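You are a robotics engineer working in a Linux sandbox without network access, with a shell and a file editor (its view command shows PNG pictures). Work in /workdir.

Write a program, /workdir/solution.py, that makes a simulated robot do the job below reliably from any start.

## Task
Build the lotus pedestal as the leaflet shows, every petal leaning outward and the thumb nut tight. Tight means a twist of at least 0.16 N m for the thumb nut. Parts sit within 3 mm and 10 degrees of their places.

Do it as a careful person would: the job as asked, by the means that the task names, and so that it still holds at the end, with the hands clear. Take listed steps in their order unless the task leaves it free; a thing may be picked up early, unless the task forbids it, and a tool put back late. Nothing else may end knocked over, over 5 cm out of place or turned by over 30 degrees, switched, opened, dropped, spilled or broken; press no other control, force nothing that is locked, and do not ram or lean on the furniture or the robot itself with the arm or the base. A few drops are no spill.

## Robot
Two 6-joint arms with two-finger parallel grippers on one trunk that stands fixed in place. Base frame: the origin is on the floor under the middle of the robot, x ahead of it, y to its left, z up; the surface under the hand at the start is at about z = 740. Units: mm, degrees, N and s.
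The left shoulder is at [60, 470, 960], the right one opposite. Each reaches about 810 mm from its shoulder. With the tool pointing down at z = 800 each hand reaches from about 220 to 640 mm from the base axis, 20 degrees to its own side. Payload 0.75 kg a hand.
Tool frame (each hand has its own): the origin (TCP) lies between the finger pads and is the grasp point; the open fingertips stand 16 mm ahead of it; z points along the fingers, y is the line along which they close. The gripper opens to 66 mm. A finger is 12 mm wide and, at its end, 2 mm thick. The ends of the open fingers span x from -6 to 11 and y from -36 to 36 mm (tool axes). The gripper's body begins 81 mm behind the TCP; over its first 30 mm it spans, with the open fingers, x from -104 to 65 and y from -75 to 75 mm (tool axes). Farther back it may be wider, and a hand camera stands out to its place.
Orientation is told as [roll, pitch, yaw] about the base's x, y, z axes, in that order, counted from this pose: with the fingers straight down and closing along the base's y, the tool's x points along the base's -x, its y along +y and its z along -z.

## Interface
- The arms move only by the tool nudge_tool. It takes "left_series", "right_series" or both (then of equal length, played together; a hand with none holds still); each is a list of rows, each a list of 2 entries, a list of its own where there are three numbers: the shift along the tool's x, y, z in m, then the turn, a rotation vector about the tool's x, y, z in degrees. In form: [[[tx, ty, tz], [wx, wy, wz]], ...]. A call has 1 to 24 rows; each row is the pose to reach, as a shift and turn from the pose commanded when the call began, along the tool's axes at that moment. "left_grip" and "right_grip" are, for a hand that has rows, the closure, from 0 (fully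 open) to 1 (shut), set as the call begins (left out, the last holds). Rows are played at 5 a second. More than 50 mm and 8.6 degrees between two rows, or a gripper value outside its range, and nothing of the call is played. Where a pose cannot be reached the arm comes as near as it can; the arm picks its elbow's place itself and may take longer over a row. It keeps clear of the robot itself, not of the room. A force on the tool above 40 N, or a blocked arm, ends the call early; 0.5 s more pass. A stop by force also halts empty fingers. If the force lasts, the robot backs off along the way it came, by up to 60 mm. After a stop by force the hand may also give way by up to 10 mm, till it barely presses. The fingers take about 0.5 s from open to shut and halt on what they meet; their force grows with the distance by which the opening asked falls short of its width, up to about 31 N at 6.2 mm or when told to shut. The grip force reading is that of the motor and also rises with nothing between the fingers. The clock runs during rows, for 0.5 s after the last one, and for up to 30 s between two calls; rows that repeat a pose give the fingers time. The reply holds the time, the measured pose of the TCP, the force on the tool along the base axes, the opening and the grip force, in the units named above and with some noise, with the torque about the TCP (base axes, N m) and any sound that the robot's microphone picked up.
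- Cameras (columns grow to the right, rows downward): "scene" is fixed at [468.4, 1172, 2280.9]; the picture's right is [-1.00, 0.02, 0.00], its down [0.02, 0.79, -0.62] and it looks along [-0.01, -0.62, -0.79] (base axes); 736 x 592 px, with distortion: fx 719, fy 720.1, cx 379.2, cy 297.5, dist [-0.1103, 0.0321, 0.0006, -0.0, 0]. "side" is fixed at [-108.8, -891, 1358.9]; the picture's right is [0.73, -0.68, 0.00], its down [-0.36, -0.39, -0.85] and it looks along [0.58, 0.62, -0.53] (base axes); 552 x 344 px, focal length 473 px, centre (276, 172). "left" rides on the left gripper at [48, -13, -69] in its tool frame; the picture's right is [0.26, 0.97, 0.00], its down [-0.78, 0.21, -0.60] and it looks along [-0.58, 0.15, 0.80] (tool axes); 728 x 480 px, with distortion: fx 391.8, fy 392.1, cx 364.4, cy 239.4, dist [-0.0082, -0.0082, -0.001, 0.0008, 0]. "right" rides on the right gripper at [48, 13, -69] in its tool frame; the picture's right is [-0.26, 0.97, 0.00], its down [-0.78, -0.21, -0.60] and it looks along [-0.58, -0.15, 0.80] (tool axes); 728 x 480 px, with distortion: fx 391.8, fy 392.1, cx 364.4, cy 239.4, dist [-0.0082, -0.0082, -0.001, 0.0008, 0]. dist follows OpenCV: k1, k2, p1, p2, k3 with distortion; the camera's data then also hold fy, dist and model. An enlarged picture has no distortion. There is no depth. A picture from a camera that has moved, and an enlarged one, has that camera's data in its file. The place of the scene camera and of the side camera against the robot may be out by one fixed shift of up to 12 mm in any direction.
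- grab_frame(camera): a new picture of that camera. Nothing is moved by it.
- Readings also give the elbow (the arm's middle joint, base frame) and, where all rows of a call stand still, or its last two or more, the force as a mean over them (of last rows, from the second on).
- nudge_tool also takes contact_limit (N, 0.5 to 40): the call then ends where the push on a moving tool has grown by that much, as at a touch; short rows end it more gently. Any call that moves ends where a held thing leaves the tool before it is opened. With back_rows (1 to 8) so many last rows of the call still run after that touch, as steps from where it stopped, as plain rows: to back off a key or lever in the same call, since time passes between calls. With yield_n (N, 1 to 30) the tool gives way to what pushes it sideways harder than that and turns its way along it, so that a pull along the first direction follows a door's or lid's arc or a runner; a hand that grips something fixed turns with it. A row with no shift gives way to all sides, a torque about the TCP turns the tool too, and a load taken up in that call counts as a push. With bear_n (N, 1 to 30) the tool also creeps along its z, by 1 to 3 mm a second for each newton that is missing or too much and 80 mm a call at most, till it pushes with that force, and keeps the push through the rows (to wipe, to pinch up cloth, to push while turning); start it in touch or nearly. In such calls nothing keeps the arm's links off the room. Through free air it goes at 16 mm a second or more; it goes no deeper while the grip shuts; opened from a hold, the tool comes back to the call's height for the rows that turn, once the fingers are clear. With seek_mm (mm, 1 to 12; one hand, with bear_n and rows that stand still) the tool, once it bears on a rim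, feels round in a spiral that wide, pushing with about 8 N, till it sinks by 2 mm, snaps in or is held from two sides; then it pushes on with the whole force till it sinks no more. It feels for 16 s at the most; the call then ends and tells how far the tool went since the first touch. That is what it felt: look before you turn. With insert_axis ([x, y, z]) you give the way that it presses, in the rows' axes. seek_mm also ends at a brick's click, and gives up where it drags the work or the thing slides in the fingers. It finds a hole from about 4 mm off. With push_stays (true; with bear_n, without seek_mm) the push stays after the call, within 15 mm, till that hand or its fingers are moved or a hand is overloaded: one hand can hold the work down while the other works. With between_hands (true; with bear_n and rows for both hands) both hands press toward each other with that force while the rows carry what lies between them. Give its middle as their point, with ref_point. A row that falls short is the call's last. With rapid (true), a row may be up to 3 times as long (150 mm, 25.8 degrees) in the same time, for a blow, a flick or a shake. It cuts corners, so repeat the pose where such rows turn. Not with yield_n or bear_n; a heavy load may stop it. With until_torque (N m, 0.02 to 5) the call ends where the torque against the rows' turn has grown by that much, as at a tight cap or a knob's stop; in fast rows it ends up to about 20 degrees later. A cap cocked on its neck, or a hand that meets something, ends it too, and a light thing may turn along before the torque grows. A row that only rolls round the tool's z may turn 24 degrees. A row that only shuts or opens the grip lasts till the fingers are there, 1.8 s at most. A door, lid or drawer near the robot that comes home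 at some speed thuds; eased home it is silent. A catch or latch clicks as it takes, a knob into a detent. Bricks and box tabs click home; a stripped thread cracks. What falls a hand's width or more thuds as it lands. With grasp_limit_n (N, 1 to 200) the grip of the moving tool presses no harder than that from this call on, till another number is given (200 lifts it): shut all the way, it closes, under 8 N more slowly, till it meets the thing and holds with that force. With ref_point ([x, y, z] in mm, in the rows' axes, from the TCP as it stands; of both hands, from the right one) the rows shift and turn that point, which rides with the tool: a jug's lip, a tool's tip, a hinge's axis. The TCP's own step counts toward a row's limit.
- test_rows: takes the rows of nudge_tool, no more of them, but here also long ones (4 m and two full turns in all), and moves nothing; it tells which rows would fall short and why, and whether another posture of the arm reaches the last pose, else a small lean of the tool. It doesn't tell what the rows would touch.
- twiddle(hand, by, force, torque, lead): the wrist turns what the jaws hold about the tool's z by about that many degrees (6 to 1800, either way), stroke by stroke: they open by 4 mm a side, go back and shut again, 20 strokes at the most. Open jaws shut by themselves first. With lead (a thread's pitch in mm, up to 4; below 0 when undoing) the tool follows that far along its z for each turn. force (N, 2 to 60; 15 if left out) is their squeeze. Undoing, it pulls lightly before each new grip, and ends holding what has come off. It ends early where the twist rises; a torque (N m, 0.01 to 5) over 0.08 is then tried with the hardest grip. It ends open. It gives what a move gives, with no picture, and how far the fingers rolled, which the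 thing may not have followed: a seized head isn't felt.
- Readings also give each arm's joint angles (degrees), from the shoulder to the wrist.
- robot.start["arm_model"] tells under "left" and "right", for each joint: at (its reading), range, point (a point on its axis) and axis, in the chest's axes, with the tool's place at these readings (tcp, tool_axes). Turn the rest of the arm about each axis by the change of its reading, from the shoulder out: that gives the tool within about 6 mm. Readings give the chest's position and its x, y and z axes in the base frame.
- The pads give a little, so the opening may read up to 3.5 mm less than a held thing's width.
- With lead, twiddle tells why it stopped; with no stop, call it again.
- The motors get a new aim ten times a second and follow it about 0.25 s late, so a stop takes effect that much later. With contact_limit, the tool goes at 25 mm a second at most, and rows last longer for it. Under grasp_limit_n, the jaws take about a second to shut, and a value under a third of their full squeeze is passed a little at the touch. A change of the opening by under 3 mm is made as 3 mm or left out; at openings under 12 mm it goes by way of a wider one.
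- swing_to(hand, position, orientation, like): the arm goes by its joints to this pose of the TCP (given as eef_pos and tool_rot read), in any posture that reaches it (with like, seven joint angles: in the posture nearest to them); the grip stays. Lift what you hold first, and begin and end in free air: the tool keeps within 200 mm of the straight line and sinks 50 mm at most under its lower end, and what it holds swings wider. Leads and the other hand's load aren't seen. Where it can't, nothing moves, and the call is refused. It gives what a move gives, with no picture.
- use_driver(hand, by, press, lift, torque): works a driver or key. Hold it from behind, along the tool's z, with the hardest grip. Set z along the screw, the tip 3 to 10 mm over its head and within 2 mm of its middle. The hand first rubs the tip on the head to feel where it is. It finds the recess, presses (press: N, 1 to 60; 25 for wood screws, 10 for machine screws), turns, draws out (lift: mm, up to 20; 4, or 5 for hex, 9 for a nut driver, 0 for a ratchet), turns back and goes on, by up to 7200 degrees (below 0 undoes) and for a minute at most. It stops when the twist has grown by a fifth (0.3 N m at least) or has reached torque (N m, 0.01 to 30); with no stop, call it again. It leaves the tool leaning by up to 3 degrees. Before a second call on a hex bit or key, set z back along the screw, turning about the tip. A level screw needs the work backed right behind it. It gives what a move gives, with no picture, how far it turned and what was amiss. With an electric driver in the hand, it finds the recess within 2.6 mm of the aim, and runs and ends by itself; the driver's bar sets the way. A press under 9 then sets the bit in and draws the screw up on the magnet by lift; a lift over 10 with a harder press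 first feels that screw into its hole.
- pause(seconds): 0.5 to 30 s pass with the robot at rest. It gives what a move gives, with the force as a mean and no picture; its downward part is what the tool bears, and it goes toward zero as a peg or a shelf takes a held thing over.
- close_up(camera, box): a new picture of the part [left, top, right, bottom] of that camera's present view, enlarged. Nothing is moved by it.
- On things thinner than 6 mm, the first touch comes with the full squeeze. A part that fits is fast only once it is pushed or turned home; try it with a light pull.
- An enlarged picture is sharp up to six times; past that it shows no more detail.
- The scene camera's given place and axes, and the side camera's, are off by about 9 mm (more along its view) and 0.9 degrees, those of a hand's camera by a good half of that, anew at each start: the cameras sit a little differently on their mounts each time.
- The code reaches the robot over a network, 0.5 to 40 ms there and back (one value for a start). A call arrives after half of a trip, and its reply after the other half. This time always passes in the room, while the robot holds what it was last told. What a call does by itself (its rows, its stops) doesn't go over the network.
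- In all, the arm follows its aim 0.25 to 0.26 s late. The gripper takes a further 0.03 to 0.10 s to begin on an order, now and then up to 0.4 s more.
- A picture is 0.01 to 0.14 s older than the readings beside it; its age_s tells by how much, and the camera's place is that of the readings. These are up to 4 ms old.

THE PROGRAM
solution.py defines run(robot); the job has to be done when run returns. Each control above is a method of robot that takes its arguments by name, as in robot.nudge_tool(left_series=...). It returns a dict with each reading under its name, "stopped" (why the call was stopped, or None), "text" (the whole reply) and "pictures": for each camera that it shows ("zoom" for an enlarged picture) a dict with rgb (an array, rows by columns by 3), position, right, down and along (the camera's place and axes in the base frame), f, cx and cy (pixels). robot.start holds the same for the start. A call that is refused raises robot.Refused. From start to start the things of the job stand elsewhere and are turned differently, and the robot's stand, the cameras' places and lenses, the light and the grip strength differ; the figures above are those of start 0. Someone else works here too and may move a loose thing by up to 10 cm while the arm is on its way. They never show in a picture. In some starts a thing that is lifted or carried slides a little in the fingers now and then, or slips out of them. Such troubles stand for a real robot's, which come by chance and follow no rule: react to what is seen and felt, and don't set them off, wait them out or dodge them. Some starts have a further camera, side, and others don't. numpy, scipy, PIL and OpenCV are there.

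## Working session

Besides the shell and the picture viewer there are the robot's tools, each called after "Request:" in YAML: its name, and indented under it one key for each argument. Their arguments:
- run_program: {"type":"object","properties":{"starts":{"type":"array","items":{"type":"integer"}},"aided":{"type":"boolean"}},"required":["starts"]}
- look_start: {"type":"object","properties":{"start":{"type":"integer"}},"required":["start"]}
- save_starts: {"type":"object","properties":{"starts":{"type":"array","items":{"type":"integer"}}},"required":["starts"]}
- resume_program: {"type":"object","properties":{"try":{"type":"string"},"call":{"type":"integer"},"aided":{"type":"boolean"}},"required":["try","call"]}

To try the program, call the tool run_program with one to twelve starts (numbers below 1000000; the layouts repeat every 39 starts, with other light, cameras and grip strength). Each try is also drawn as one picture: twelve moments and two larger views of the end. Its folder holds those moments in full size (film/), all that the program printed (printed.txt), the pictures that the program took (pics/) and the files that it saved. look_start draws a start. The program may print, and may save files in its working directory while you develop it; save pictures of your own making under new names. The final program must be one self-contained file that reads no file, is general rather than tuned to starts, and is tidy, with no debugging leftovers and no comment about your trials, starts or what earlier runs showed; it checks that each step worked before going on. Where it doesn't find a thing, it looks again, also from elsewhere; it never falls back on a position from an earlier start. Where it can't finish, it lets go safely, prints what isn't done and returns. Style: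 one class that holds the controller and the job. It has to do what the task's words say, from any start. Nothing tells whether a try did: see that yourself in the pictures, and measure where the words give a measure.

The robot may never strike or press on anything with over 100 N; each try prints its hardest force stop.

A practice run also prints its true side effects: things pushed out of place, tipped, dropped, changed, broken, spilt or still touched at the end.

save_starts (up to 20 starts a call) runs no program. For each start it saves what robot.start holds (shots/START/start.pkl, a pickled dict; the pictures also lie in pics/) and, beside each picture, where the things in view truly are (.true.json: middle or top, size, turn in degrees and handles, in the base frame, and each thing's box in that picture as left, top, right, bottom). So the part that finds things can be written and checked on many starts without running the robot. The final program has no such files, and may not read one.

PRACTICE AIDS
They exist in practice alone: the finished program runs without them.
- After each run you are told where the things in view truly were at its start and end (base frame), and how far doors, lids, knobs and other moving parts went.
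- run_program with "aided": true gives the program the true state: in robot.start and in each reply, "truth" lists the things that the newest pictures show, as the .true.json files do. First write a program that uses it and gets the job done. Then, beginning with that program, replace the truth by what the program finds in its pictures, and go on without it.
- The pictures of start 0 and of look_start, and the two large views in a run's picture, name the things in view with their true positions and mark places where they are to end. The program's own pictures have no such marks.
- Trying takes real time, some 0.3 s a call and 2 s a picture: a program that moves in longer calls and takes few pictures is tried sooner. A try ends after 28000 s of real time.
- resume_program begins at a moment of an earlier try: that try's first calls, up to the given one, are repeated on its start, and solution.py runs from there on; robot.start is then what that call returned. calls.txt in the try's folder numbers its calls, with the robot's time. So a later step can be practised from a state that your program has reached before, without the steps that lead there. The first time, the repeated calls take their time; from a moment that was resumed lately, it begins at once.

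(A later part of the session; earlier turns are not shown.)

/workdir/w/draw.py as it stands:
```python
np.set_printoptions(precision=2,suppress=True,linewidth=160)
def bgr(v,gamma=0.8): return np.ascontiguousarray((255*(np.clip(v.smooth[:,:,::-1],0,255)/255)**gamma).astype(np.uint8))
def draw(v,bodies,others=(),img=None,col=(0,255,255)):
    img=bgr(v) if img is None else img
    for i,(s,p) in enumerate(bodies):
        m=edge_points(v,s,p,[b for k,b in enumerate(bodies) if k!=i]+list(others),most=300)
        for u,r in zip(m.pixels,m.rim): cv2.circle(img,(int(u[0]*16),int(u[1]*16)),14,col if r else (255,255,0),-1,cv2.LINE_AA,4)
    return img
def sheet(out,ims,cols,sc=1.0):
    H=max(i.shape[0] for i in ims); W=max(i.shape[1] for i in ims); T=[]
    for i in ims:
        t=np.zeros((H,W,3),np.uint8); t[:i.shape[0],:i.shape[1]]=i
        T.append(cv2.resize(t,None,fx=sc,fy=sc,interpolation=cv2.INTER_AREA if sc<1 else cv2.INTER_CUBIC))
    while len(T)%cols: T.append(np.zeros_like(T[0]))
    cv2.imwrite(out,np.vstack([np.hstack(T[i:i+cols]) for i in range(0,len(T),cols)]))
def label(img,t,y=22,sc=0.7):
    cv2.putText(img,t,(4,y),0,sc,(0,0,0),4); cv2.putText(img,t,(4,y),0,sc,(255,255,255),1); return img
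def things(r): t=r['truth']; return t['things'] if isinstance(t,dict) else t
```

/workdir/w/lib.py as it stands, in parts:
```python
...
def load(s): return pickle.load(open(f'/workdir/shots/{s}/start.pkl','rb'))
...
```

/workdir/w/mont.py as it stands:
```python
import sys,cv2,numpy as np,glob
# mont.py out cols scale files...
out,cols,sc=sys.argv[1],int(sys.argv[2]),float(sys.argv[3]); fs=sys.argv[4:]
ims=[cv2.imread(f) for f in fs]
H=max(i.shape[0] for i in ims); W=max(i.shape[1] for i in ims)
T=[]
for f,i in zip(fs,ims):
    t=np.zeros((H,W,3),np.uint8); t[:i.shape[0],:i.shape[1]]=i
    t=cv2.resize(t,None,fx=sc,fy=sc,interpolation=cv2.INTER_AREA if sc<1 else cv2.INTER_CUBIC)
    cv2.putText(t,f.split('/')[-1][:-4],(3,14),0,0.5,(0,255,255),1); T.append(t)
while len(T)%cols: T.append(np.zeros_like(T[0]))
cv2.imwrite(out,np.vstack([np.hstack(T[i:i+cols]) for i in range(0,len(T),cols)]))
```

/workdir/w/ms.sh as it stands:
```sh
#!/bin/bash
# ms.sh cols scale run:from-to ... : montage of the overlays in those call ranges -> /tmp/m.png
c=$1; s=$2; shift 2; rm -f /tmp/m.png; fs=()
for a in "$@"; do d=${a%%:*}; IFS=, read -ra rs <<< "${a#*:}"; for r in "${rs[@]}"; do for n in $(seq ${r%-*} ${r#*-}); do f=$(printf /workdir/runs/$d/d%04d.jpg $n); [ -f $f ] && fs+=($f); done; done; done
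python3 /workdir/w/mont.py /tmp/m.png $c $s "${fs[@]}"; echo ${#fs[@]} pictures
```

Request:
run_program:
  starts: [0,2,3,7,9,12,14,15,16,21,26,33]
  aided: true

```text
start 0: the program ran to its end; ended at 2111 s after 1415 calls; force stops 0; side effects: none; picture: runs/027_start0/film.png
truly, at the start (base frame, mm): pedestal base middle [421.0, -49.0, 844.0], turned 85.0 degrees; petal skirt middle [459.0, 117.0, 755.0], turned -80.0 degrees; ribbed bead middle [318.0, 150.0, 751.0], turned -112.0 degrees; flower plate middle [428.0, -215.0, 748.0], turned -106.0 degrees; wide petal ring middle [460.0, -337.0, 754.0], turned 94.0 degrees; narrow petal ring middle [389.0, 254.0, 753.0], turned 179.0 degrees; stamen collar middle [325.0, -241.0, 746.0], turned -163.0 degrees; seed pod middle [642.0, -602.0, 757.0], turned -84.0 degrees; large petal middle [717.0, 190.0, 746.0], turned -80.0 degrees; large petal middle [727.0, 291.0, 773.0], turned 22.0 degrees; large petal middle [385.0, 415.0, 746.0], turned 79.0 degrees; large petal middle [492.0, 269.0, 746.0], turned -12.0 degrees; large petal middle [720.0, 379.0, 746.0], turned -79.0 degrees; large petal middle [507.0, 475.0, 746.0], turned 54.0 degrees; small petal middle [597.0, -334.0, 777.0], turned -172.0 degrees; small petal middle [461.0, -551.0, 746.0], turned -101.0 degrees
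truly, at the end (base frame, mm): pedestal base middle [386.0, -79.0, 844.0], turned -66.0 degrees; petal skirt middle [385.0, -79.0, 781.0], turned 84.0 degrees; ribbed bead middle [386.0, -79.0, 807.0], turned 14.0 degrees; flower plate middle [386.0, -78.0, 826.0], turned 65.0 degrees; wide petal ring middle [386.0, -79.0, 849.0], turned -67.0 degrees; narrow petal ring middle [385.0, -79.0, 876.0], turned 54.0 degrees; stamen collar middle [385.0, -79.0, 895.0], turned 130.0 degrees; seed pod middle [385.0, -79.0, 917.0], turned 6.0 degrees; large petal middle [353.0, -123.0, 872.0], turned -127.0 degrees; large petal middle [442.0, -85.0, 871.0], turned -7.0 degrees; large petal middle [420.0, -34.0, 871.0], turned 54.0 degrees; large petal middle [408.0, -130.0, 872.0], turned -67.0 degrees; large petal middle [331.0, -72.0, 872.0], turned 173.0 degrees; large petal middle [364.0, -28.0, 872.0], turned 113.0 degrees; small petal middle [351.0, -94.0, 896.0], turned -156.0 degrees; small petal middle [420.0, -64.0, 896.0], turned 24.0 degrees
Gave up: no thumb nut is to be seen.
Not done: 1 x thumb nut not fitted, thumb nut not tight
built 19 calls 1415 sim 2111.4 real 4075 cpu 231

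start 2: the program ran to its end; ended at 1639 s after 1081 calls; force stops 0; side effects: none; picture: runs/027_start2/film.png
truly, at the start (base frame, mm): pedestal base middle [400.0, -90.0, 844.0], turned -60.0 degrees; petal skirt middle [400.0, 85.0, 755.0], turned -90.0 degrees; ribbed bead middle [404.0, 204.0, 751.0], turned 157.0 degrees; flower plate middle [400.0, -267.0, 748.0], turned -82.0 degrees; wide petal ring middle [415.0, -382.0, 754.0], turned -92.0 degrees; narrow petal ring middle [290.0, 133.0, 753.0], turned -77.0 degrees; stamen collar middle [300.0, -360.0, 746.0], turned -40.0 degrees; seed pod middle [587.0, -589.0, 757.0], turned 107.0 degrees; large petal middle [530.0, 429.0, 746.0], turned 0.0 degrees; large petal middle [662.0, 222.0, 746.0], turned -101.0 degrees; large petal middle [524.0, 174.0, 781.0], turned 180.0 degrees; large petal middle [461.0, 323.0, 746.0], turned 8.0 degrees; large petal middle [664.0, 305.0, 746.0], turned -144.0 degrees; large petal middle [350.0, 380.0, 746.0], turned -124.0 degrees; small petal middle [310.0, -516.0, 746.0], turned 18.0 degrees; small petal middle [444.0, -535.0, 746.0], turned 24.0 degrees
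truly, at the end (base frame, mm): pedestal base middle [364.0, -92.0, 844.0], turned -105.0 degrees; petal skirt middle [364.0, -92.0, 781.0], turned 177.0 degrees; ribbed bead middle [364.0, -92.0, 807.0], turned 19.0 degrees; flower plate middle [364.0, -92.0, 826.0], turned -17.0 degrees; wide petal ring middle [364.0, -92.0, 849.0], turned -45.0 degrees; narrow petal ring middle [364.0, -92.0, 876.0], turned 73.0 degrees; stamen collar middle [363.0, -92.0, 895.0], turned 2.0 degrees; seed pod middle [364.0, -92.0, 917.0], turned 57.0 degrees; large petal middle [325.0, -53.0, 872.0], turned 135.0 degrees; large petal middle [403.0, -131.0, 872.0], turned -45.0 degrees; large petal middle [417.0, -77.0, 872.0], turned 15.0 degrees; large petal middle [378.0, -38.0, 872.0], turned 75.0 degrees; large petal middle [350.0, -145.0, 872.0], turned -105.0 degrees; large petal middle [310.0, -106.0, 872.0], turned -165.0 degrees; small petal middle [337.0, -117.0, 896.0], turned -137.0 degrees; small petal middle [328.0, -80.0, 896.0], turned 163.0 degrees
The pedestal is built; the nut took 0.25 N m.
built 20 calls 1081 sim 1639.2 real 3360 cpu 160

start 3: the program ran to its end; ended at 1169 s after 750 calls; force stops 0; side effects: none; picture: runs/027_start3/film.png
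truly, at the start (base frame, mm): pedestal base middle [368.0, 69.0, 844.0], turned 72.0 degrees; petal skirt middle [313.0, 301.0, 755.0], turned 88.0 degrees; ribbed bead middle [308.0, 444.0, 751.0], turned -25.0 degrees; flower plate middle [418.0, -106.0, 748.0], turned -92.0 degrees; wide petal ring middle [440.0, -299.0, 754.0], turned 176.0 degrees; narrow petal ring middle [432.0, 412.0, 753.0], turned 162.0 degrees; stamen collar middle [317.0, -127.0, 746.0], turned -140.0 degrees; seed pod middle [449.0, -419.0, 757.0], turned 155.0 degrees; large petal middle [507.0, 534.0, 746.0], turned -11.0 degrees; large petal middle [397.0, 595.0, 746.0], turned 89.0 degrees; large petal middle [413.0, 269.0, 746.0], turned 105.0 degrees; large petal middle [665.0, 502.0, 746.0], turned -49.0 degrees; large petal middle [665.0, 390.0, 746.0], turned -133.0 degrees; large petal middle [594.0, 324.0, 781.0], turned 180.0 degrees; small petal middle [361.0, -202.0, 746.0], turned 155.0 degrees; small petal middle [321.0, -456.0, 746.0], turned -150.0 degrees
truly, at the end (base frame, mm): pedestal base middle [331.0, 9.0, 844.0], turned -86.0 degrees; petal skirt middle [331.0, 10.0, 781.0], turned -170.0 degrees; ribbed bead middle [332.0, 9.0, 807.0], turned 21.0 degrees; flower plate middle [331.0, 10.0, 826.0], turned 93.0 degrees; wide petal ring middle [332.0, 9.0, 849.0], turned -28.0 degrees; narrow petal ring middle [331.0, 9.0, 876.0], turned 33.0 degrees; stamen collar middle [331.0, 10.0, 895.0], turned 91.0 degrees; seed pod middle [331.0, 9.0, 917.0], turned -166.0 degrees; large petal middle [380.0, -17.0, 872.0], turned -28.0 degrees; large petal middle [330.0, 65.0, 872.0], turned 92.0 degrees; large petal middle [379.0, 38.0, 872.0], turned 32.0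 degrees; large petal middle [283.0, 35.0, 872.0], turned 152.0 degrees; large petal middle [284.0, -20.0, 872.0], turned -148.0 degrees; large petal middle [333.0, -46.0, 872.0], turned -88.0 degrees; small petal middle [311.0, 41.0, 896.0], turned 123.0 degrees; small petal middle [348.0, 43.0, 896.0], turned 63.0 degrees
skip small petal 2 can't get a look at the base
Not done: 4 x small petal not fitted
built 16 calls 750 sim 1168.7 real 2572 cpu 354

start 7: the program ran to its end; ended at 1532 s after 905 calls; force stops 0; side effects: none; picture: runs/027_start7/film.png
truly, at the start (base frame, mm): pedestal base middle [363.0, -12.0, 844.0], turned -92.0 degrees; petal skirt middle [392.0, 178.0, 755.0], turned -92.0 degrees; ribbed bead middle [437.0, 284.0, 751.0], turned -178.0 degrees; flower plate middle [401.0, -168.0, 748.0], turned -110.0 degrees; wide petal ring middle [429.0, -320.0, 754.0], turned -87.0 degrees; narrow petal ring middle [406.0, 514.0, 753.0], turned 60.0 degrees; stamen collar middle [317.0, -302.0, 746.0], turned -109.0 degrees; seed pod middle [415.0, -492.0, 757.0], turned -94.0 degrees; large petal middle [655.0, 320.0, 746.0], turned 150.0 degrees; large petal middle [304.0, 222.0, 746.0], turned 0.0 degrees; large petal middle [514.0, 268.0, 781.0], turned -177.0 degrees; large petal middle [337.0, 358.0, 746.0], turned -91.0 degrees; large petal middle [552.0, 532.0, 746.0], turned 170.0 degrees; large petal middle [672.0, 450.0, 746.0], turned 82.0 degrees; small petal middle [417.0, -396.0, 746.0], turned 131.0 degrees; small petal middle [651.0, -361.0, 746.0], turned 73.0 degrees
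truly, at the end (base frame, mm): pedestal base middle [350.0, -33.0, 844.0], turned 151.0 degrees; petal skirt middle [350.0, -33.0, 781.0], turned 1.0 degrees; ribbed bead middle [350.0, -33.0, 807.0], turned -130.0 degrees; flower plate middle [350.0, -33.0, 827.0], turned 177.0 degrees; wide petal ring middle [350.0, -33.0, 849.0], turned -89.0 degrees; narrow petal ring middle [350.0, -33.0, 876.0], turned 91.0 degrees; stamen collar middle [350.0, -34.0, 895.0], turned -134.0 degrees; seed pod middle [376.0, 5.0, 893.0], turned -68.0 degrees; large petal middle [303.0, -62.0, 872.0], turned -149.0 degrees; large petal middle [399.0, -59.0, 872.0], turned -29.0 degrees; large petal middle [352.0, -88.0, 872.0], turned -89.0 degrees; large petal middle [349.0, 23.0, 871.0], turned 92.0 degrees; large petal middle [302.0, -6.0, 872.0], turned 152.0 degrees; large petal middle [398.0, -4.0, 871.0], turned 31.0 degrees; small petal middle [394.0, -237.0, 749.0], turned 51.0 degrees; small petal middle [651.0, -361.0, 746.0], turned 73.0 degrees
skip small petal 0 the small petal slipped
Gave up: no seed pod is to be seen.
Not done: 6 x small petal not fitted, 1 x seed pod not fitted, 1 x thumb nut not fitted, thumb nut not tight
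built 12 calls 905 sim 1532.2 real 2805 cpu 338

start 9: the program ran to its end; ended at 1472 s after 988 calls; force stops 0; side effects: none; picture: runs/027_start9/film.png
truly, at the start (base frame, mm): pedestal base middle [403.0, -37.0, 844.0], turned 75.0 degrees; petal skirt middle [450.0, 135.0, 755.0], turned -90.0 degrees; ribbed bead middle [386.0, 251.0, 751.0], turned 80.0 degrees; flower plate middle [442.0, -202.0, 748.0], turned -82.0 degrees; wide petal ring middle [447.0, -338.0, 754.0], turned -98.0 degrees; narrow petal ring middle [486.0, 467.0, 753.0], turned -70.0 degrees; stamen collar middle [424.0, -562.0, 746.0], turned 100.0 degrees; seed pod middle [486.0, -452.0, 757.0], turned 128.0 degrees; large petal middle [574.0, 518.0, 746.0], turned 127.0 degrees; large petal middle [488.0, 259.0, 746.0], turned 36.0 degrees; large petal middle [574.0, 224.0, 781.0], turned 180.0 degrees; large petal middle [710.0, 323.0, 746.0], turned -103.0 degrees; large petal middle [495.0, 373.0, 746.0], turned 109.0 degrees; large petal middle [644.0, 224.0, 781.0], turned 180.0 degrees; small petal middle [590.0, -538.0, 746.0], turned 7.0 degrees; small petal middle [374.0, -501.0, 746.0], turned -180.0 degrees
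truly, at the end (base frame, mm): pedestal base middle [374.0, -20.0, 844.0], turned -92.0 degrees; petal skirt middle [374.0, -20.0, 781.0], turned 64.0 degrees; ribbed bead middle [374.0, -20.0, 807.0], turned -35.0 degrees; flower plate middle [374.0, -20.0, 826.0], turned -170.0 degrees; wide petal ring middle [374.0, -20.0, 849.0], turned -152.0 degrees; narrow petal ring middle [374.0, -20.0, 876.0], turned -152.0 degrees; stamen collar middle [374.0, -20.0, 895.0], turned 106.0 degrees; seed pod middle [374.0, -20.0, 917.0], turned 180.0 degrees; large petal middle [423.0, 6.0, 872.0], turned 28.0 degrees; large petal middle [327.0, 9.0, 872.0], turned 148.0 degrees; large petal middle [421.0, -49.0, 872.0], turned -32.0 degrees; large petal middle [326.0, -47.0, 872.0], turned -152.0 degrees; large petal middle [375.0, 35.0, 872.0], turned 88.0 degrees; large petal middle [373.0, -76.0, 872.0], turned -92.0 degrees; small petal middle [485.0, -594.0, 746.0], turned -19.0 degrees; small petal middle [459.0, -204.0, 745.0], turned 32.0 degrees
skip small petal 1 the other hand missed the small petal
Not done: 5 x small petal not fitted
built 15 calls 988 sim 1472.4 real 2697 cpu 144

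start 12: the program ran to its end; ended at 1034 s after 679 calls; force stops 0; side effects: none; picture: runs/027_start12/film.png
truly, at the start (base frame, mm): pedestal base middle [400.0, 10.0, 844.0], turned -60.0 degrees; petal skirt middle [400.0, 185.0, 755.0], turned -90.0 degrees; ribbed bead middle [519.0, 548.0, 751.0], turned -104.0 degrees; flower plate middle [431.0, -164.0, 748.0], turned -86.0 degrees; wide petal ring middle [399.0, -307.0, 754.0], turned -88.0 degrees; narrow petal ring middle [428.0, 382.0, 753.0], turned 23.0 degrees; stamen collar middle [354.0, -398.0, 746.0], turned 5.0 degrees; seed pod middle [418.0, -500.0, 757.0], turned -23.0 degrees; large petal middle [342.0, 453.0, 746.0], turned -4.0 degrees; large petal middle [511.0, 363.0, 781.0], turned 177.0 degrees; large petal middle [334.0, 300.0, 746.0], turned 19.0 degrees; large petal middle [646.0, 340.0, 746.0], turned -115.0 degrees; large petal middle [581.0, 359.0, 781.0], turned 177.0 degrees; large petal middle [630.0, 575.0, 746.0], turned -29.0 degrees; small petal middle [283.0, -217.0, 746.0], turned 146.0 degrees; small petal middle [480.0, -345.0, 746.0], turned 90.0 degrees
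truly, at the end (base frame, mm): pedestal base middle [343.0, -18.0, 844.0], turned -98.0 degrees; petal skirt middle [343.0, -18.0, 781.0], turned 83.0 degrees; ribbed bead middle [344.0, -19.0, 807.0], turned -39.0 degrees; flower plate middle [343.0, -18.0, 826.0], turned -139.0 degrees; wide petal ring middle [343.0, -18.0, 849.0], turned -157.0 degrees; narrow petal ring middle [343.0, -19.0, 876.0], turned -95.0 degrees; stamen collar middle [343.0, -18.0, 895.0], turned 64.0 degrees; seed pod middle [418.0, -500.0, 757.0], turned -23.0 degrees; large petal middle [292.0, -40.0, 872.0], turned -157.0 degrees; large petal middle [394.0, 3.0, 872.0], turned 23.0 degrees; large petal middle [350.0, 37.0, 872.0], turned 83.0 degrees; large petal middle [337.0, -73.0, 872.0], turned -97.0 degrees; large petal middle [388.0, -52.0, 872.0], turned -37.0 degrees; large petal middle [299.0, 15.0, 872.0], turned 143.0 degrees; small petal middle [331.0, -369.0, 746.0], turned 31.0 degrees; small petal middle [475.0, -364.0, 746.0], turned 90.0 degrees
skip small petal 1 the hands don't meet
Gave up: the small petal slipped.
Not done: 5 x small petal not fitted, 1 x seed pod not fitted, 1 x thumb nut not fitted, thumb nut not tight
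built 13 calls 679 sim 1033.9 real 1787 cpu 105

start 14: the program ran to its end; ended at 1727 s after 1133 calls; force stops 0; side effects: none; picture: runs/027_start14/film.png
truly, at the start (base frame, mm): pedestal base middle [462.0, -36.0, 844.0], turned 112.0 degrees; petal skirt middle [500.0, 135.0, 755.0], turned -90.0 degrees; ribbed bead middle [387.0, 222.0, 751.0], turned -90.0 degrees; flower plate middle [415.0, -217.0, 748.0], turned -14.0 degrees; wide petal ring middle [510.0, -340.0, 754.0], turned -90.0 degrees; narrow petal ring middle [400.0, 116.0, 753.0], turned 177.0 degrees; stamen collar middle [379.0, -308.0, 746.0], turned 22.0 degrees; seed pod middle [454.0, -489.0, 757.0], turned 18.0 degrees; large petal middle [548.0, 396.0, 746.0], turned 62.0 degrees; large petal middle [464.0, 292.0, 746.0], turned 115.0 degrees; large petal middle [767.0, 427.0, 746.0], turned -53.0 degrees; large petal middle [460.0, 433.0, 746.0], turned 56.0 degrees; large petal middle [755.0, 358.0, 746.0], turned 96.0 degrees; large petal middle [561.0, 270.0, 758.0], turned 19.0 degrees; small petal middle [628.0, -323.0, 777.0], turned 180.0 degrees; small petal middle [514.0, -518.0, 746.0], turned 168.0 degrees
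truly, at the end (base frame, mm): pedestal base middle [430.0, -61.0, 844.0], turned 113.0 degrees; petal skirt middle [431.0, -61.0, 781.0], turned -19.0 degrees; ribbed bead middle [431.0, -60.0, 807.0], turned -174.0 degrees; flower plate middle [430.0, -61.0, 826.0], turned -62.0 degrees; wide petal ring middle [430.0, -61.0, 849.0], turned -125.0 degrees; narrow petal ring middle [430.0, -61.0, 876.0], turned -124.0 degrees; stamen collar middle [430.0, -61.0, 895.0], turned 77.0 degrees; seed pod middle [430.0, -60.0, 917.0], turned -69.0 degrees; large petal middle [375.0, -55.0, 872.0], turned 175.0 degrees; large petal middle [407.0, -10.0, 872.0], turned 115.0 degrees; large petal middle [453.0, -111.0, 872.0], turned -66.0 degrees; large petal middle [398.0, -106.0, 872.0], turned -125.0 degrees; large petal middle [462.0, -15.0, 872.0], turned 55.0 degrees; large petal middle [485.0, -66.0, 872.0], turned -5.0 degrees; small petal middle [461.0, -82.0, 896.0], turned -34.0 degrees; small petal middle [397.0, -77.0, 896.0], turned -154.0 degrees
skip small petal 5 the small petal isn't where it was
Not done: 1 x small petal not fitted
built 19 calls 1133 sim 1727.3 real 3432 cpu 200

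start 15: the program ran to its end; ended at 1588 s after 1036 calls; force stops 0; side effects: none; picture: runs/027_start15/film.png
truly, at the start (base frame, mm): pedestal base middle [400.0, -90.0, 844.0], turned -60.0 degrees; petal skirt middle [385.0, 89.0, 755.0], turned -86.0 degrees; ribbed bead middle [604.0, 455.0, 751.0], turned 28.0 degrees; flower plate middle [382.0, -511.0, 748.0], turned -8.0 degrees; wide petal ring middle [414.0, -372.0, 754.0], turned -87.0 degrees; narrow petal ring middle [441.0, 206.0, 753.0], turned 103.0 degrees; stamen collar middle [377.0, -262.0, 746.0], turned 75.0 degrees; seed pod middle [453.0, -641.0, 757.0], turned -168.0 degrees; large petal middle [384.0, 417.0, 746.0], turned 7.0 degrees; large petal middle [669.0, 262.0, 746.0], turned 47.0 degrees; large petal middle [462.0, 433.0, 746.0], turned 144.0 degrees; large petal middle [316.0, 310.0, 746.0], turned 111.0 degrees; large petal middle [318.0, 189.0, 746.0], turned -85.0 degrees; large petal middle [558.0, 170.0, 764.0], turned 94.0 degrees; small petal middle [573.0, -557.0, 746.0], turned 71.0 degrees; small petal middle [467.0, -257.0, 746.0], turned 37.0 degrees
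truly, at the end (base frame, mm): pedestal base middle [364.0, -74.0, 844.0], turned -5.0 degrees; petal skirt middle [364.0, -74.0, 781.0], turned -155.0 degrees; ribbed bead middle [363.0, -74.0, 807.0], turned 56.0 degrees; flower plate middle [363.0, -73.0, 826.0], turned -149.0 degrees; wide petal ring middle [364.0, -74.0, 849.0], turned 55.0 degrees; narrow petal ring middle [364.0, -74.0, 876.0], turned -6.0 degrees; stamen collar middle [364.0, -74.0, 895.0], turned -40.0 degrees; seed pod middle [364.0, -73.0, 917.0], turned -123.0 degrees; large petal middle [387.0, -124.0, 872.0], turned -65.0 degrees; large petal middle [396.0, -29.0, 872.0], turned 55.0 degrees; large petal middle [309.0, -69.0, 872.0], turned 175.0 degrees; large petal middle [332.0, -119.0, 872.0], turned -125.0 degrees; large petal middle [341.0, -24.0, 872.0], turned 115.0 degrees; large petal middle [419.0, -79.0, 872.0], turned -5.0 degrees; small petal middle [398.0, -59.0, 896.0], turned 24.0 degrees; small petal middle [329.0, -89.0, 896.0], turned -156.0 degrees
The pedestal is built; the nut took 0.31 N m.
built 20 calls 1036 sim 1588.1 real 3113 cpu 173

start 16: the program ran to its end; ended at 1314 s after 912 calls; force stops 1, the hardest at 40 N; side effects: none; picture: runs/027_start16/film.png
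truly, at the start (base frame, mm): pedestal base middle [433.0, 64.0, 844.0], turned -57.0 degrees; petal skirt middle [369.0, 249.0, 755.0], turned -179.0 degrees; ribbed bead middle [451.0, 363.0, 751.0], turned -69.0 degrees; flower plate middle [460.0, -110.0, 748.0], turned -90.0 degrees; wide petal ring middle [393.0, -251.0, 754.0], turned 3.0 degrees; narrow petal ring middle [374.0, 466.0, 753.0], turned 94.0 degrees; stamen collar middle [340.0, -100.0, 746.0], turned 5.0 degrees; seed pod middle [555.0, -446.0, 757.0], turned 131.0 degrees; large petal middle [573.0, 514.0, 759.0], turned -80.0 degrees; large petal middle [717.0, 432.0, 746.0], turned 88.0 degrees; large petal middle [505.0, 370.0, 754.0], turned -174.0 degrees; large petal middle [592.0, 622.0, 746.0], turned 175.0 degrees; large petal middle [467.0, 259.0, 746.0], turned 156.0 degrees; large petal middle [453.0, 568.0, 746.0], turned 83.0 degrees; small petal middle [578.0, -223.0, 777.0], turned -180.0 degrees; small petal middle [728.0, -242.0, 746.0], turned -78.0 degrees
truly, at the end (base frame, mm): pedestal base middle [384.0, -40.0, 844.0], turned 40.0 degrees; petal skirt middle [384.0, -39.0, 781.0], turned 100.0 degrees; ribbed bead middle [384.0, -40.0, 807.0], turned 17.0 degrees; flower plate middle [384.0, -39.0, 826.0], turned -50.0 degrees; wide petal ring middle [384.0, -39.0, 849.0], turned 40.0 degrees; narrow petal ring middle [384.0, -40.0, 876.0], turned -17.0 degrees; stamen collar middle [384.0, -40.0, 895.0], turned -31.0 degrees; seed pod middle [384.0, -39.0, 917.0], turned 25.0 degrees; large petal middle [505.0, 223.0, 745.0], turned 173.0 degrees; large petal middle [717.0, 432.0, 746.0], turned 88.0 degrees; large petal middle [500.0, 28.0, 746.0], turned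 124.0 degrees; large petal middle [431.0, 304.0, 752.0], turned 72.0 degrees; large petal middle [422.0, 285.0, 746.0], turned 166.0 degrees; large petal middle [436.0, -58.0, 872.0], turned -20.0 degrees; small petal middle [578.0, -223.0, 777.0], turned -180.0 degrees; small petal middle [728.0, -242.0, 746.0], turned -78.0 degrees
skip large petal 1 the large petal isn't where it was
skip small petal 2 the small petal missed its slot
Not done: 5 x large petal not fitted, 4 x small petal not fitted
built 11 calls 912 sim 1314.4 real 2503 cpu 158

start 21: the program ran to its end; ended at 1699 s after 1119 calls; force stops 0; side effects: none; picture: runs/027_start21/film.png
truly, at the start (base frame, mm): pedestal base middle [400.0, -90.0, 844.0], turned -60.0 degrees; petal skirt middle [411.0, 104.0, 755.0], turned -90.0 degrees; ribbed bead middle [425.0, 236.0, 751.0], turned -88.0 degrees; flower plate middle [411.0, -265.0, 748.0], turned -97.0 degrees; wide petal ring middle [401.0, -381.0, 754.0], turned -90.0 degrees; narrow petal ring middle [353.0, 373.0, 753.0], turned 135.0 degrees; stamen collar middle [295.0, -257.0, 746.0], turned -34.0 degrees; seed pod middle [299.0, -453.0, 757.0], turned 44.0 degrees; large petal middle [469.0, 351.0, 758.0], turned -19.0 degrees; large petal middle [362.0, 277.0, 746.0], turned -6.0 degrees; large petal middle [289.0, 66.0, 746.0], turned -143.0 degrees; large petal middle [524.0, 498.0, 746.0], turned 122.0 degrees; large petal middle [657.0, 374.0, 746.0], turned 118.0 degrees; large petal middle [665.0, 178.0, 746.0], turned -50.0 degrees; small petal middle [493.0, -343.0, 756.0], turned -26.0 degrees; small petal middle [364.0, -475.0, 746.0], turned 151.0 degrees
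truly, at the end (base frame, mm): pedestal base middle [369.0, -63.0, 844.0], turned 33.0 degrees; petal skirt middle [369.0, -63.0, 781.0], turned -51.0 degrees; ribbed bead middle [368.0, -63.0, 807.0], turned -68.0 degrees; flower plate middle [369.0, -64.0, 826.0], turned -34.0 degrees; wide petal ring middle [369.0, -63.0, 849.0], turned -26.0 degrees; narrow petal ring middle [369.0, -63.0, 876.0], turned 154.0 degrees; stamen collar middle [369.0, -63.0, 895.0], turned 178.0 degrees; seed pod middle [369.0, -63.0, 917.0], turned -16.0 degrees; large petal middle [418.0, -88.0, 872.0], turned -26.0 degrees; large petal middle [323.0, -94.0, 872.0], turned -146.0 degrees; large petal middle [365.0, -8.0, 872.0], turned 94.0 degrees; large petal middle [372.0, -118.0, 872.0], turned -86.0 degrees; large petal middle [319.0, -38.0, 872.0], turned 154.0 degrees; large petal middle [415.0, -32.0, 872.0], turned 33.0 degrees; small petal middle [347.0, -32.0, 896.0], turned 124.0 degrees; small petal middle [389.0, -95.0, 896.0], turned -56.0 degrees
skip small petal 5 the small petal isn't where it was
Not done: 1 x small petal not fitted
built 19 calls 1119 sim 1699.1 real 3502 cpu 191

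start 26: the program ran to its end; ended at 1616 s after 1033 calls; force stops 0; side effects: none; picture: runs/027_start26/film.png
truly, at the start (base frame, mm): pedestal base middle [387.0, 8.0, 844.0], turned -173.0 degrees; petal skirt middle [334.0, 183.0, 755.0], turned -94.0 degrees; ribbed bead middle [448.0, 264.0, 751.0], turned 2.0 degrees; flower plate middle [411.0, -162.0, 748.0], turned -89.0 degrees; wide petal ring middle [400.0, -351.0, 754.0], turned 169.0 degrees; narrow petal ring middle [389.0, 343.0, 753.0], turned 165.0 degrees; stamen collar middle [356.0, -451.0, 746.0], turned -70.0 degrees; seed pod middle [296.0, -312.0, 757.0], turned -6.0 degrees; large petal middle [461.0, 372.0, 746.0], turned -162.0 degrees; large petal middle [368.0, 465.0, 746.0], turned 178.0 degrees; large petal middle [524.0, 274.0, 781.0], turned -180.0 degrees; large petal middle [660.0, 448.0, 746.0], turned 150.0 degrees; large petal middle [668.0, 286.0, 746.0], turned -54.0 degrees; large petal middle [467.0, 498.0, 746.0], turned -112.0 degrees; small petal middle [499.0, -516.0, 746.0], turned -168.0 degrees; small petal middle [428.0, -475.0, 746.0], turned 76.0 degrees
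truly, at the end (base frame, mm): pedestal base middle [339.0, -29.0, 844.0], turned 22.0 degrees; petal skirt middle [338.0, -29.0, 781.0], turned -67.0 degrees; ribbed bead middle [339.0, -29.0, 807.0], turned 19.0 degrees; flower plate middle [339.0, -29.0, 826.0], turned -157.0 degrees; wide petal ring middle [339.0, -29.0, 849.0], turned 142.0 degrees; narrow petal ring middle [339.0, -29.0, 876.0], turned 85.0 degrees; stamen collar middle [339.0, -28.0, 895.0], turned -179.0 degrees; seed pod middle [340.0, -29.0, 917.0], turned -166.0 degrees; large petal middle [390.0, -8.0, 872.0], turned 22.0 degrees; large petal middle [347.0, 26.0, 872.0], turned 82.0 degrees; large petal middle [332.0, -83.0, 872.0], turned -98.0 degrees; large petal middle [295.0, 6.0, 872.0], turned 142.0 degrees; large petal middle [288.0, -50.0, 872.0], turned -158.0 degrees; large petal middle [383.0, -62.0, 872.0], turned -38.0 degrees; small petal middle [360.0, 2.0, 896.0], turned 55.0 degrees; small petal middle [323.0, 6.0, 896.0], turned 115.0 degrees
The pedestal is built; the nut took 0.26 N m.
built 20 calls 1033 sim 1616.1 real 3109 cpu 169

start 33: the program ran to its end; ended at 1616 s after 1118 calls; force stops 0; side effects: none; picture: runs/027_start33/film.png
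truly, at the start (base frame, mm): pedestal base middle [400.0, 60.0, 844.0], turned -60.0 degrees; petal skirt middle [343.0, 245.0, 755.0], turned 1.0 degrees; ribbed bead middle [459.0, 362.0, 751.0], turned -73.0 degrees; flower plate middle [356.0, -112.0, 748.0], turned -90.0 degrees; wide petal ring middle [394.0, -232.0, 754.0], turned -71.0 degrees; narrow petal ring middle [326.0, 364.0, 753.0], turned 100.0 degrees; stamen collar middle [272.0, -99.0, 746.0], turned 86.0 degrees; seed pod middle [352.0, -377.0, 757.0], turned 167.0 degrees; large petal middle [362.0, 474.0, 746.0], turned -21.0 degrees; large petal middle [480.0, 481.0, 746.0], turned 101.0 degrees; large petal middle [628.0, 382.0, 764.0], turned -163.0 degrees; large petal middle [603.0, 526.0, 746.0], turned 13.0 degrees; large petal middle [634.0, 605.0, 746.0], turned 71.0 degrees; large petal middle [459.0, 576.0, 746.0], turned -106.0 degrees; small petal middle [445.0, -356.0, 746.0], turned -2.0 degrees; small petal middle [661.0, -352.0, 746.0], turned -102.0 degrees
truly, at the end (base frame, mm): pedestal base middle [369.0, -29.0, 844.0], turned 171.0 degrees; petal skirt middle [368.0, -30.0, 781.0], turned -28.0 degrees; ribbed bead middle [369.0, -29.0, 807.0], turned 114.0 degrees; flower plate middle [369.0, -29.0, 826.0], turned 86.0 degrees; wide petal ring middle [368.0, -29.0, 849.0], turned -129.0 degrees; narrow petal ring middle [369.0, -29.0, 876.0], turned -65.0 degrees; stamen collar middle [368.0, -29.0, 895.0], turned 118.0 degrees; seed pod middle [369.0, -29.0, 917.0], turned 167.0 degrees; large petal middle [349.0, 23.0, 872.0], turned 111.0 degrees; large petal middle [403.0, 14.0, 872.0], turned 51.0 degrees; large petal middle [314.0, -20.0, 872.0],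 turned 171.0 degrees; large petal middle [333.0, -72.0, 872.0], turned -129.0 degrees; large petal middle [388.0, -81.0, 872.0], turned -69.0 degrees; large petal middle [423.0, -37.0, 872.0], turned -9.0 degrees; small petal middle [372.0, 8.0, 896.0], turned 85.0 degrees; small petal middle [397.0, 192.0, 746.0], turned -40.0 degrees
skip small petal 4 the small petal missed its slot
Not done: 2 x small petal not fitted
built 18 calls 1118 sim 1616.3 real 3183 cpu 146
```

```bash
cd /workdir && cat w/errs.sh w/lg.sh && bash w/errs.sh 027 900 2>&1 | cut -c1-1200
```

```text
#!/bin/bash
# errs.sh runprefix : exceptions and stops, runs of the same message merged
for d in /workdir/runs/$1*; do echo "== $(basename $d)"; grep -h "!!\|SKIP\|SOUND\|STOPPED\|> push\|> lay_down" $d/log.txt | sed -E "s/ [0-9]+s\] +/ /; s/^\[//; s/RuntimeError\(.//; s/.\)$//; s/!! //; s/STOPPED nudge_tool stopped in row [0-9]+ //; s/; the commanded.*//; s/ (left|right) .*@.*//; s/the //g; s/large petal/LP/; s/small petal/SP/" | awk '{n=$1; $1=""; if($0==p){c++} else {if(p!="") printf "%s%s%s; ", f, p, (c>1?" x"c:""); p=$0; f=n; c=1}} END{printf "%s%s%s\n", f, p, (c>1?" x"c:"")}' | cut -c1-${2:-1100}; done
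#!/bin/bash
# lg.sh rundir fromcall [lines]
awk -v f=${2:-0} '{n=substr($1,2)+0; if(n>=f||$1!~/^\[/) print}' /workdir/runs/$1/log.txt | grep -v " add " | grep -v "> locate_base" | cut -c1-150 | head -${3:-70}
== 027_start0
131 take flower plate isn't where it was; 135 inspect flower plate isn't where it was; 343 insert LP missed its slot; 422 > push; 449 (left hand): held thing left tool; 480 > push x2; 886 take SP isn't where it was; 980 set_on_stud post isn't where it was x3; 993 > lay_down right; 1013 set_on_stud post isn't where it was x3; 1025 > lay_down right; 1046 set_on_stud post isn't where it was; 1075 turn_nut thumb nut isn't on stud; 1095 inspect thumb nut isn't where it was x3; 1160 fetch thumb nut can be neither gripped nor pushed free; 1166 inspect thumb nut isn't where it was x6; 1305 search_for no thumb nut is to be seen; 1326 inspect thumb nut isn't where it was; 1360 search_for no thumb nut is to be seen x2
== 027_start12
262 take LP isn't where it was x2; 591 > lay_down right; 592 (right hand): held thing left tool; 593 lay_down SP slipped; 609 (right hand): held thing left tool; 609 SOUND heard: thud; 610 (right hand): held thing left tool; 613 hand_over other hand missed SP; 615 > push; 650 > lay_down left; 673 (left hand): held thing left tool; 673 SOUND heard: thud; 673 hand_over hands don't meet; 673 SKIP SP; 673 > lay_down left; 674 lay_down SP slipped
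== 027_start14
408 > push x2; 447 (left hand): held thing left tool; 486 > push x2; 507 inspect LP isn't where it was; 521 > lay_down left; 709 take SP isn't where it was; 812 insert SP missed its slot; 907 shift_base base isn't where it was x6; 950 > push x2; 969 inspect SP isn't where it was; 974 SKIP SP; 1053 (right hand): torque grew by amount asked x2; 1112 (right hand): held thing left tool
== 027_start15
244 take grip on LP failed; 380 fetch LP can be neither gripped nor pushed free x2; 396 > lay_down left; 630 > push; 650 > lay_down right x2; 804 > push x3; 843 > lay_down right; 954 (right hand): torque grew by amount asked x3
== 027_start16
131 take flower plate isn't where it was; 135 inspect flower plate isn't where it was; 268 (left hand): held thing left tool; 268 SOUND heard: thud; 268 hand_over hands don't meet; 271 hand_over LP slipped; 288 (left hand): held thing left tool; 288 SOUND heard: thud; 288 hand_over hands don't meet; 291 hand_over LP slipped; 303 (left hand): force on tool passed its limit at 40 N (readings are from after stop); 314 (left hand): held thing left tool; 314 SOUND heard: thud; 316 hand_over other hand missed LP; 320 > push; 329 inspect LP isn't where it was; 329 SKIP LP; 444 insert SP missed its slot; 484 inspect SP isn't where it was; 548 shift_base base isn't where it was x2; 631 insert SP missed its slot x3; 710 > lay_down left; 755 SKIP SP; 755 > lay_down right; 823 (right hand): torque grew by amount asked x4
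== 027_start2
323 insert LP missed its slot; 392 > lay_down left; 453 > push x3; 579 > lay_down right; 674 insert SP missed its slot; 755 > lay_down right; 836 > lay_down left; 1040 (right hand): torque grew by amount asked
== 027_start21
103 inspect ribbed bead isn't where it was; 255 take grip on LP failed; 418 > lay_down left; 720 > lay_down right; 863 > push; 875 inspect SP isn't where it was x2; 906 > push; 915 inspect SP isn't where it was; 919 > push x2; 959 SKIP SP; 959 > lay_down left; 1025 (right hand): torque grew by amount asked x4; 1096 (right hand): held thing left tool
== 027_start26
131 take flower plate isn't where it was; 135 inspect flower plate isn't where it was; 333 take LP isn't where it was; 387 > lay_down left; 550 > lay_down right x3; 828 > push; 847 hand_over no way to other hand x3; 849 > lay_down right; 996 (right hand): torque grew by amount asked
== 027_start3
257 hand_over no way to other hand x3; 259 > lay_down left x2; 623 arrange_base can't get a look at base x10; 623 SKIP SP; 623 arrange_base can't get a look at base; 688 (right hand): torque grew by amount asked x3
== 027_start33
294 (left hand): held thing left tool; 595 > push; 686 > lay_down right; 740 > push; 758 > lay_down right; 821 > push; 841 > lay_down right; 865 (right hand): held thing left tool; 910 insert SP missed its slot; 912 > lay_down left x2; 960 SKIP SP; 960 > lay_down left; 1032 (right hand): torque grew by amount asked x5
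== 027_start7
81 (left hand): held thing left tool; 81 take petal skirt slipped; 313 insert LP missed its slot; 336 take LP isn't where it was; 428 (left hand): held thing left tool; 432 hand_over LP slipped; 451 (left hand): held thing left tool; 451 SOUND heard: thud; 452 (left hand): held thing left tool; 454 hand_over other hand missed LP; 475 (left hand): held thing left tool; 651 (right hand): held thing left tool; 651 SOUND heard: thud; 651 hand_over hands don't meet; 651 > lay_down right; 652 lay_down SP slipped; 669 (right hand): held thing left tool; 669 SOUND heard: thud; 669 hand_over hands don't meet; 669 > lay_down right; 670 lay_down SP slipped; 690 (right hand): held thing left tool; 690 SOUND heard: thud; 690 hand_over hands don't meet; 693 hand_over SP slipped; 705 SKIP SP; 705 > lay_down right; 741 confirm_seated seed pod isn't on its seat; 761 inspect seed pod isn't where it was x2
== 027_start9
298 take LP isn't where it was x2; 465 > push x2; 490 (left hand): held thing left tool; 491 > lay_down left; 492 lay_down LP slipped; 524 > lay_down left; 634 take grip on SP failed x2; 701 hand_over other hand missed SP; 704 hand_over SP isn't seen in jaws x2; 707 > lay_down right; 709 (right hand): held thing left tool x2; 734 SOUND heard: thud; 735 hand_over other hand missed SP; 747 > lay_down right; 762 SKIP SP; 762 > lay_down right; 848 (right hand): torque grew by amount asked x2; 945 (right hand): held thing left tool; 946 turn_nut thumb nut doesn't get tight; 961 (right hand): held thing left tool
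```

```bash
cd /workdir && bash w/lg.sh 027_start16 250 42; echo; bash w/lg.sh 027_start7 636 22; echo;  bash w/lg.sh 027_start12 580 34
```

```text
[250 394s] > fetch left large petal@[556.5 541.3 750.2]
[250 394s]  > inspect left large petal@[556.5 541.3 750.2]
[254 401s]   identify_afresh large petal@[555.3 540.3 750.6] -> large petal@[555.3 540.3 750.6] cpu 3
[254 401s]  plan_petal_grasp left -> {width=54.51 style=(0,0,0) cost=0.49 opening=66 room=8.62}
[254 401s]  > take left large petal@[555.3 540.3 750.6] {width=54.51 style=(0,0,0) cost=0.49 opening=66 room=8.62}
[259 411s]   settle left -> 0.66
[260 412s]   settle left -> 0.94
[261 414s]   grip left -> 53.50
[263 415s]   measure_load left -> 0.81 [0.3 -0.2 -1.2 0.6 1.1 -0.5]
[263 415s] > hand_over left
[263 415s]  meeting left -> ([391.0 162.2 993.6 125.4 76.0 -52.7],{width=6.43 style=(0,0) cost=0.00})
[266 422s]  measure_load left -> 0.84 [0.4 -0.5 -0.1 0.1 -0.4 0.1]
[268 425s]  STOPPED nudge_tool stopped in row 5 (left hand): the held thing left the tool; the commanded pose is now the measured one
[268 425s]  SOUND heard: thud
[268 425s]  !! hand_over RuntimeError("the hands don't meet")
[268 425s] > hand_over left
[268 425s]  meeting left -> ([391.2 161.4 993.7 125.6 76.3 -52.3],{width=6.43 style=(0,0) cost=0.01})
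[271 432s]  !! hand_over RuntimeError('the large petal slipped')
[271 432s] > fetch left large petal@[618.7 624.4 748.2]
[271 432s]  > inspect left large petal@[618.7 624.4 748.2]
[273 436s]  plan_petal_grasp left -> {width=54.51 style=(0,0,180) cost=0.13 opening=66 room=10.00}
[273 436s]  > take left large petal@[618.1 623.0 748.1] {width=54.51 style=(0,0,180) cost=0.13 opening=66 room=10.00}
[278 441s]   settle left -> 2.88
[280 443s]   settle left -> 1.29
[281 445s]   grip left -> 53.70
[283 446s]   measure_load left -> 0.76 [2.5 0.5 1.3 0.1 -0.1 -1.0]
[283 446s] > hand_over left
[283 446s]  meeting left -> ([395.2 169.9 987.6 71.0 -119.1 30.3],{width=6.43 style=(0,0) cost=0.00})
[286 456s]  measure_load left -> 0.80 [-0.8 -0.1 -0.7 0.1 0.4 -0.0]
[288 459s]  STOPPED nudge_tool stopped in row 5 (left hand): the held thing left the tool; the commanded pose is now the measured one
[288 459s]  SOUND heard: thud
[288 459s]  !! hand_over RuntimeError("the hands don't meet")
[288 459s] > hand_over left
[288 459s]  meeting left -> ([394.5 168.8 987.5 71.2 -119.4 30.0],{width=6.43 style=(0,0) cost=0.00})
[291 466s]  !! hand_over RuntimeError('the large petal slipped')
[291 466s] > fetch left large petal@[534.6 376.8 748.2]
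[291 466s]  > inspect left large petal@[534.6 376.8 748.2]
[295 472s]   identify_afresh large petal@[534.6 376.8 748.2] -> large petal@[542.8 377.7 748.0] cpu 4
[295 472s]  plan_petal_grasp left -> {width=54.51 style=(0,0,180) cost=0.00 opening=66 room=10.00}
[295 472s]  > take left large petal@[542.8 377.7 748.0] {width=54.51 style=(0,0,180) cost=0.00 opening=66 room=10.00}
[300 480s]   settle left -> 9.10
[302 482s]   settle left -> 3.63

[637 961s]  plan_petal_grasp right -> {width=35.72 style=(0,-15,180) cost=0.45 opening=47.72 room=10.00}
[637 961s]  > take right small petal@[348.8 -477.8 745.4] {width=35.72 style=(0,-15,180) cost=0.45 opening=47.72 room=10.00}
[642 965s]   settle right -> 2.38
[643 966s]   settle right -> 0.47
[644 968s]   grip right -> 34.80
[646 970s]   measure_load right -> 0.85 [-0.9 0.5 -0.2 0.3 -1.2 0.3]
[646 970s] > hand_over right
[646 970s]  meeting right -> ([327.3 -203.6 929.5 -69.0 -102.6 -41.4],{width=5.13 style=(0,0) cost=0.48})
[649 977s]  measure_load right -> 0.83 [-0.2 1.0 0.0 -0.1 -0.8 -0.2]
[651 981s]  STOPPED nudge_tool stopped in row 5 (right hand): the held thing left the tool; the commanded pose is now the measured one
[651 981s]  SOUND heard: thud
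[651 981s]  !! hand_over RuntimeError("the hands don't meet")
[651 981s] > hand_over right
[651 981s]  meeting right -> None
[651 981s]  > lay_down right
[652 1014s]   !! lay_down RuntimeError('the small petal slipped')
[652 1014s] > fetch right small petal@[290.6 -376.5 744.5]
[652 1014s]  > inspect right small petal@[290.6 -376.5 744.5]
[654 1017s]  plan_petal_grasp right -> {width=38.47 style=(-30,15,0) cost=1.95 opening=50.47 room=10.00}
[654 1017s]  > take right small petal@[291.9 -375.3 744.5] {width=38.47 style=(-30,15,0) cost=1.95 opening=50.47 room=10.00}
[657 1022s]   settle right -> 0.47
[658 1023s]   settle right -> 0.35

[580 882s]  > confirm_petal right small petal [0.2 23.0 137.0 0.0 0.0 89.6]
[581 882s]   true_view view581 -> 0.68
[581 882s]   petal_in -> sup=0.64 share=0.57 rise=1.1
[581 882s] > fetch right small petal@[438.0 -428.7 746.8]
[581 882s]  > inspect right small petal@[438.0 -428.7 746.8]
[583 885s]  plan_petal_grasp right -> {width=35.72 style=(0,0,0) cost=0.46 opening=47.72 room=10.00}
[583 885s]  > take right small petal@[437.7 -428.8 746.7] {width=35.72 style=(0,0,0) cost=0.46 opening=47.72 room=10.00}
[586 891s]   settle right -> 0.69
[588 893s]   settle right -> 1.83
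[589 895s]   grip right -> 34.80
[591 896s]   measure_load right -> 0.78 [0.4 1.0 -0.5 -9.2 -0.8 3.1]
[591 896s] > hand_over right
[591 896s]  meeting right -> None
[591 896s]  > lay_down right
[592 899s]   STOPPED nudge_tool stopped in row 7 (right hand): the held thing left the tool; the commanded pose is now the measured one
[593 902s]   !! lay_down RuntimeError('the small petal slipped')
[593 902s] > fetch right small petal@[307.5 -228.3 746.9]
[593 902s]  > inspect right small petal@[307.5 -228.3 746.9]
[596 906s]  plan_petal_grasp right -> {width=35.72 style=(0,0,180) cost=0.47 opening=47.72 room=10.00}
[596 906s]  > take right small petal@[307.7 -228.3 746.9] {width=35.72 style=(0,0,180) cost=0.47 opening=47.72 room=10.00}
[599 910s]   settle right -> 1.04
[600 911s]   settle right -> 0.95
[601 912s]   grip right -> 34.80
[603 914s]   measure_load right -> 0.79 [0.3 -0.7 -0.4 1.9 -1.3 1.5]
[603 914s] > hand_over right
[603 914s]  meeting right -> ([353.0 -197.3 936.1 -54.7 -145.5 -15.9],{width=5.13 style=(0,180) cost=0.41})
[606 919s]  measure_load right -> 0.75 [-0.1 0.2 -0.2 0.5 0.3 0.0]
[609 923s]  STOPPED nudge_tool stopped in row 1 (right hand): the held thing left the tool; the commanded pose is now the measured one
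[609 923s]  SOUND heard: thud
[610 924s]  STOPPED nudge_tool stopped in row 1 (right hand): the held thing left the tool; the commanded pose is now the measured one
[610 924s]  settle left -> 4.30
[611 924s]  grip left -> 0.00
[612 926s]  grip left -> 23.10
[613 928s]  !! hand_over RuntimeError('the other hand missed the small petal')
```

```bash
cd /workdir && rm -f /tmp/m.png; bash w/ms.sh 3 0.7 027_start16:266,286 027_start7:649,667 027_start12:606,671 && python3 - <<'EOF'
exec(open('/workdir/w/dev.py').read())
for r in ('027_start16','027_start7','027_start12','027_start9','027_start2','027_start15'):
    D=pickle.load(open(f'runs/{r}/views.pkl','rb'))
    print(r,{s:np.round(o,1) for s,(o,m) in D['cal'].items()})
EOF
```

```text
6 pictures
027_start16 {1: array([-0.8,  0.1, -0.5,  1.3,  1.2,  2.5]), -1: array([-1.6, -0.3,  0.1,  4.9, -0.9, -0.9])}
027_start7 {1: array([-2.5, -0.3, -0.6,  5.6,  3.5, -0.2]), -1: array([ 1.6,  0.2,  0.2, -3.9, -0.4, -0.2])}
027_start12 {1: array([-0.1, -0. ,  0. , -0.6, -1.4,  0.4]), -1: array([-0.8, -0.1,  0.2,  2.5, -1.6,  1.2])}
027_start9 {1: array([ 0.5,  0. ,  0.1, -0.7, -1.3, -3. ]), -1: array([-0.4, -0.1, -0.2,  0.4,  0.9,  1.9])}
027_start2 {1: array([ 0.7,  0. , -0.1, -1.1,  0. , -0.6]), -1: array([-0.5,  0. , -0.1,  0.7,  1.7,  1.4])}
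027_start15 {1: array([ 0. , -0.2,  0.1,  0.4, -0.1, -0.5]), -1: array([-0.1,  0.1, -0.1, -0.4,  0.9, -0.3])}
```

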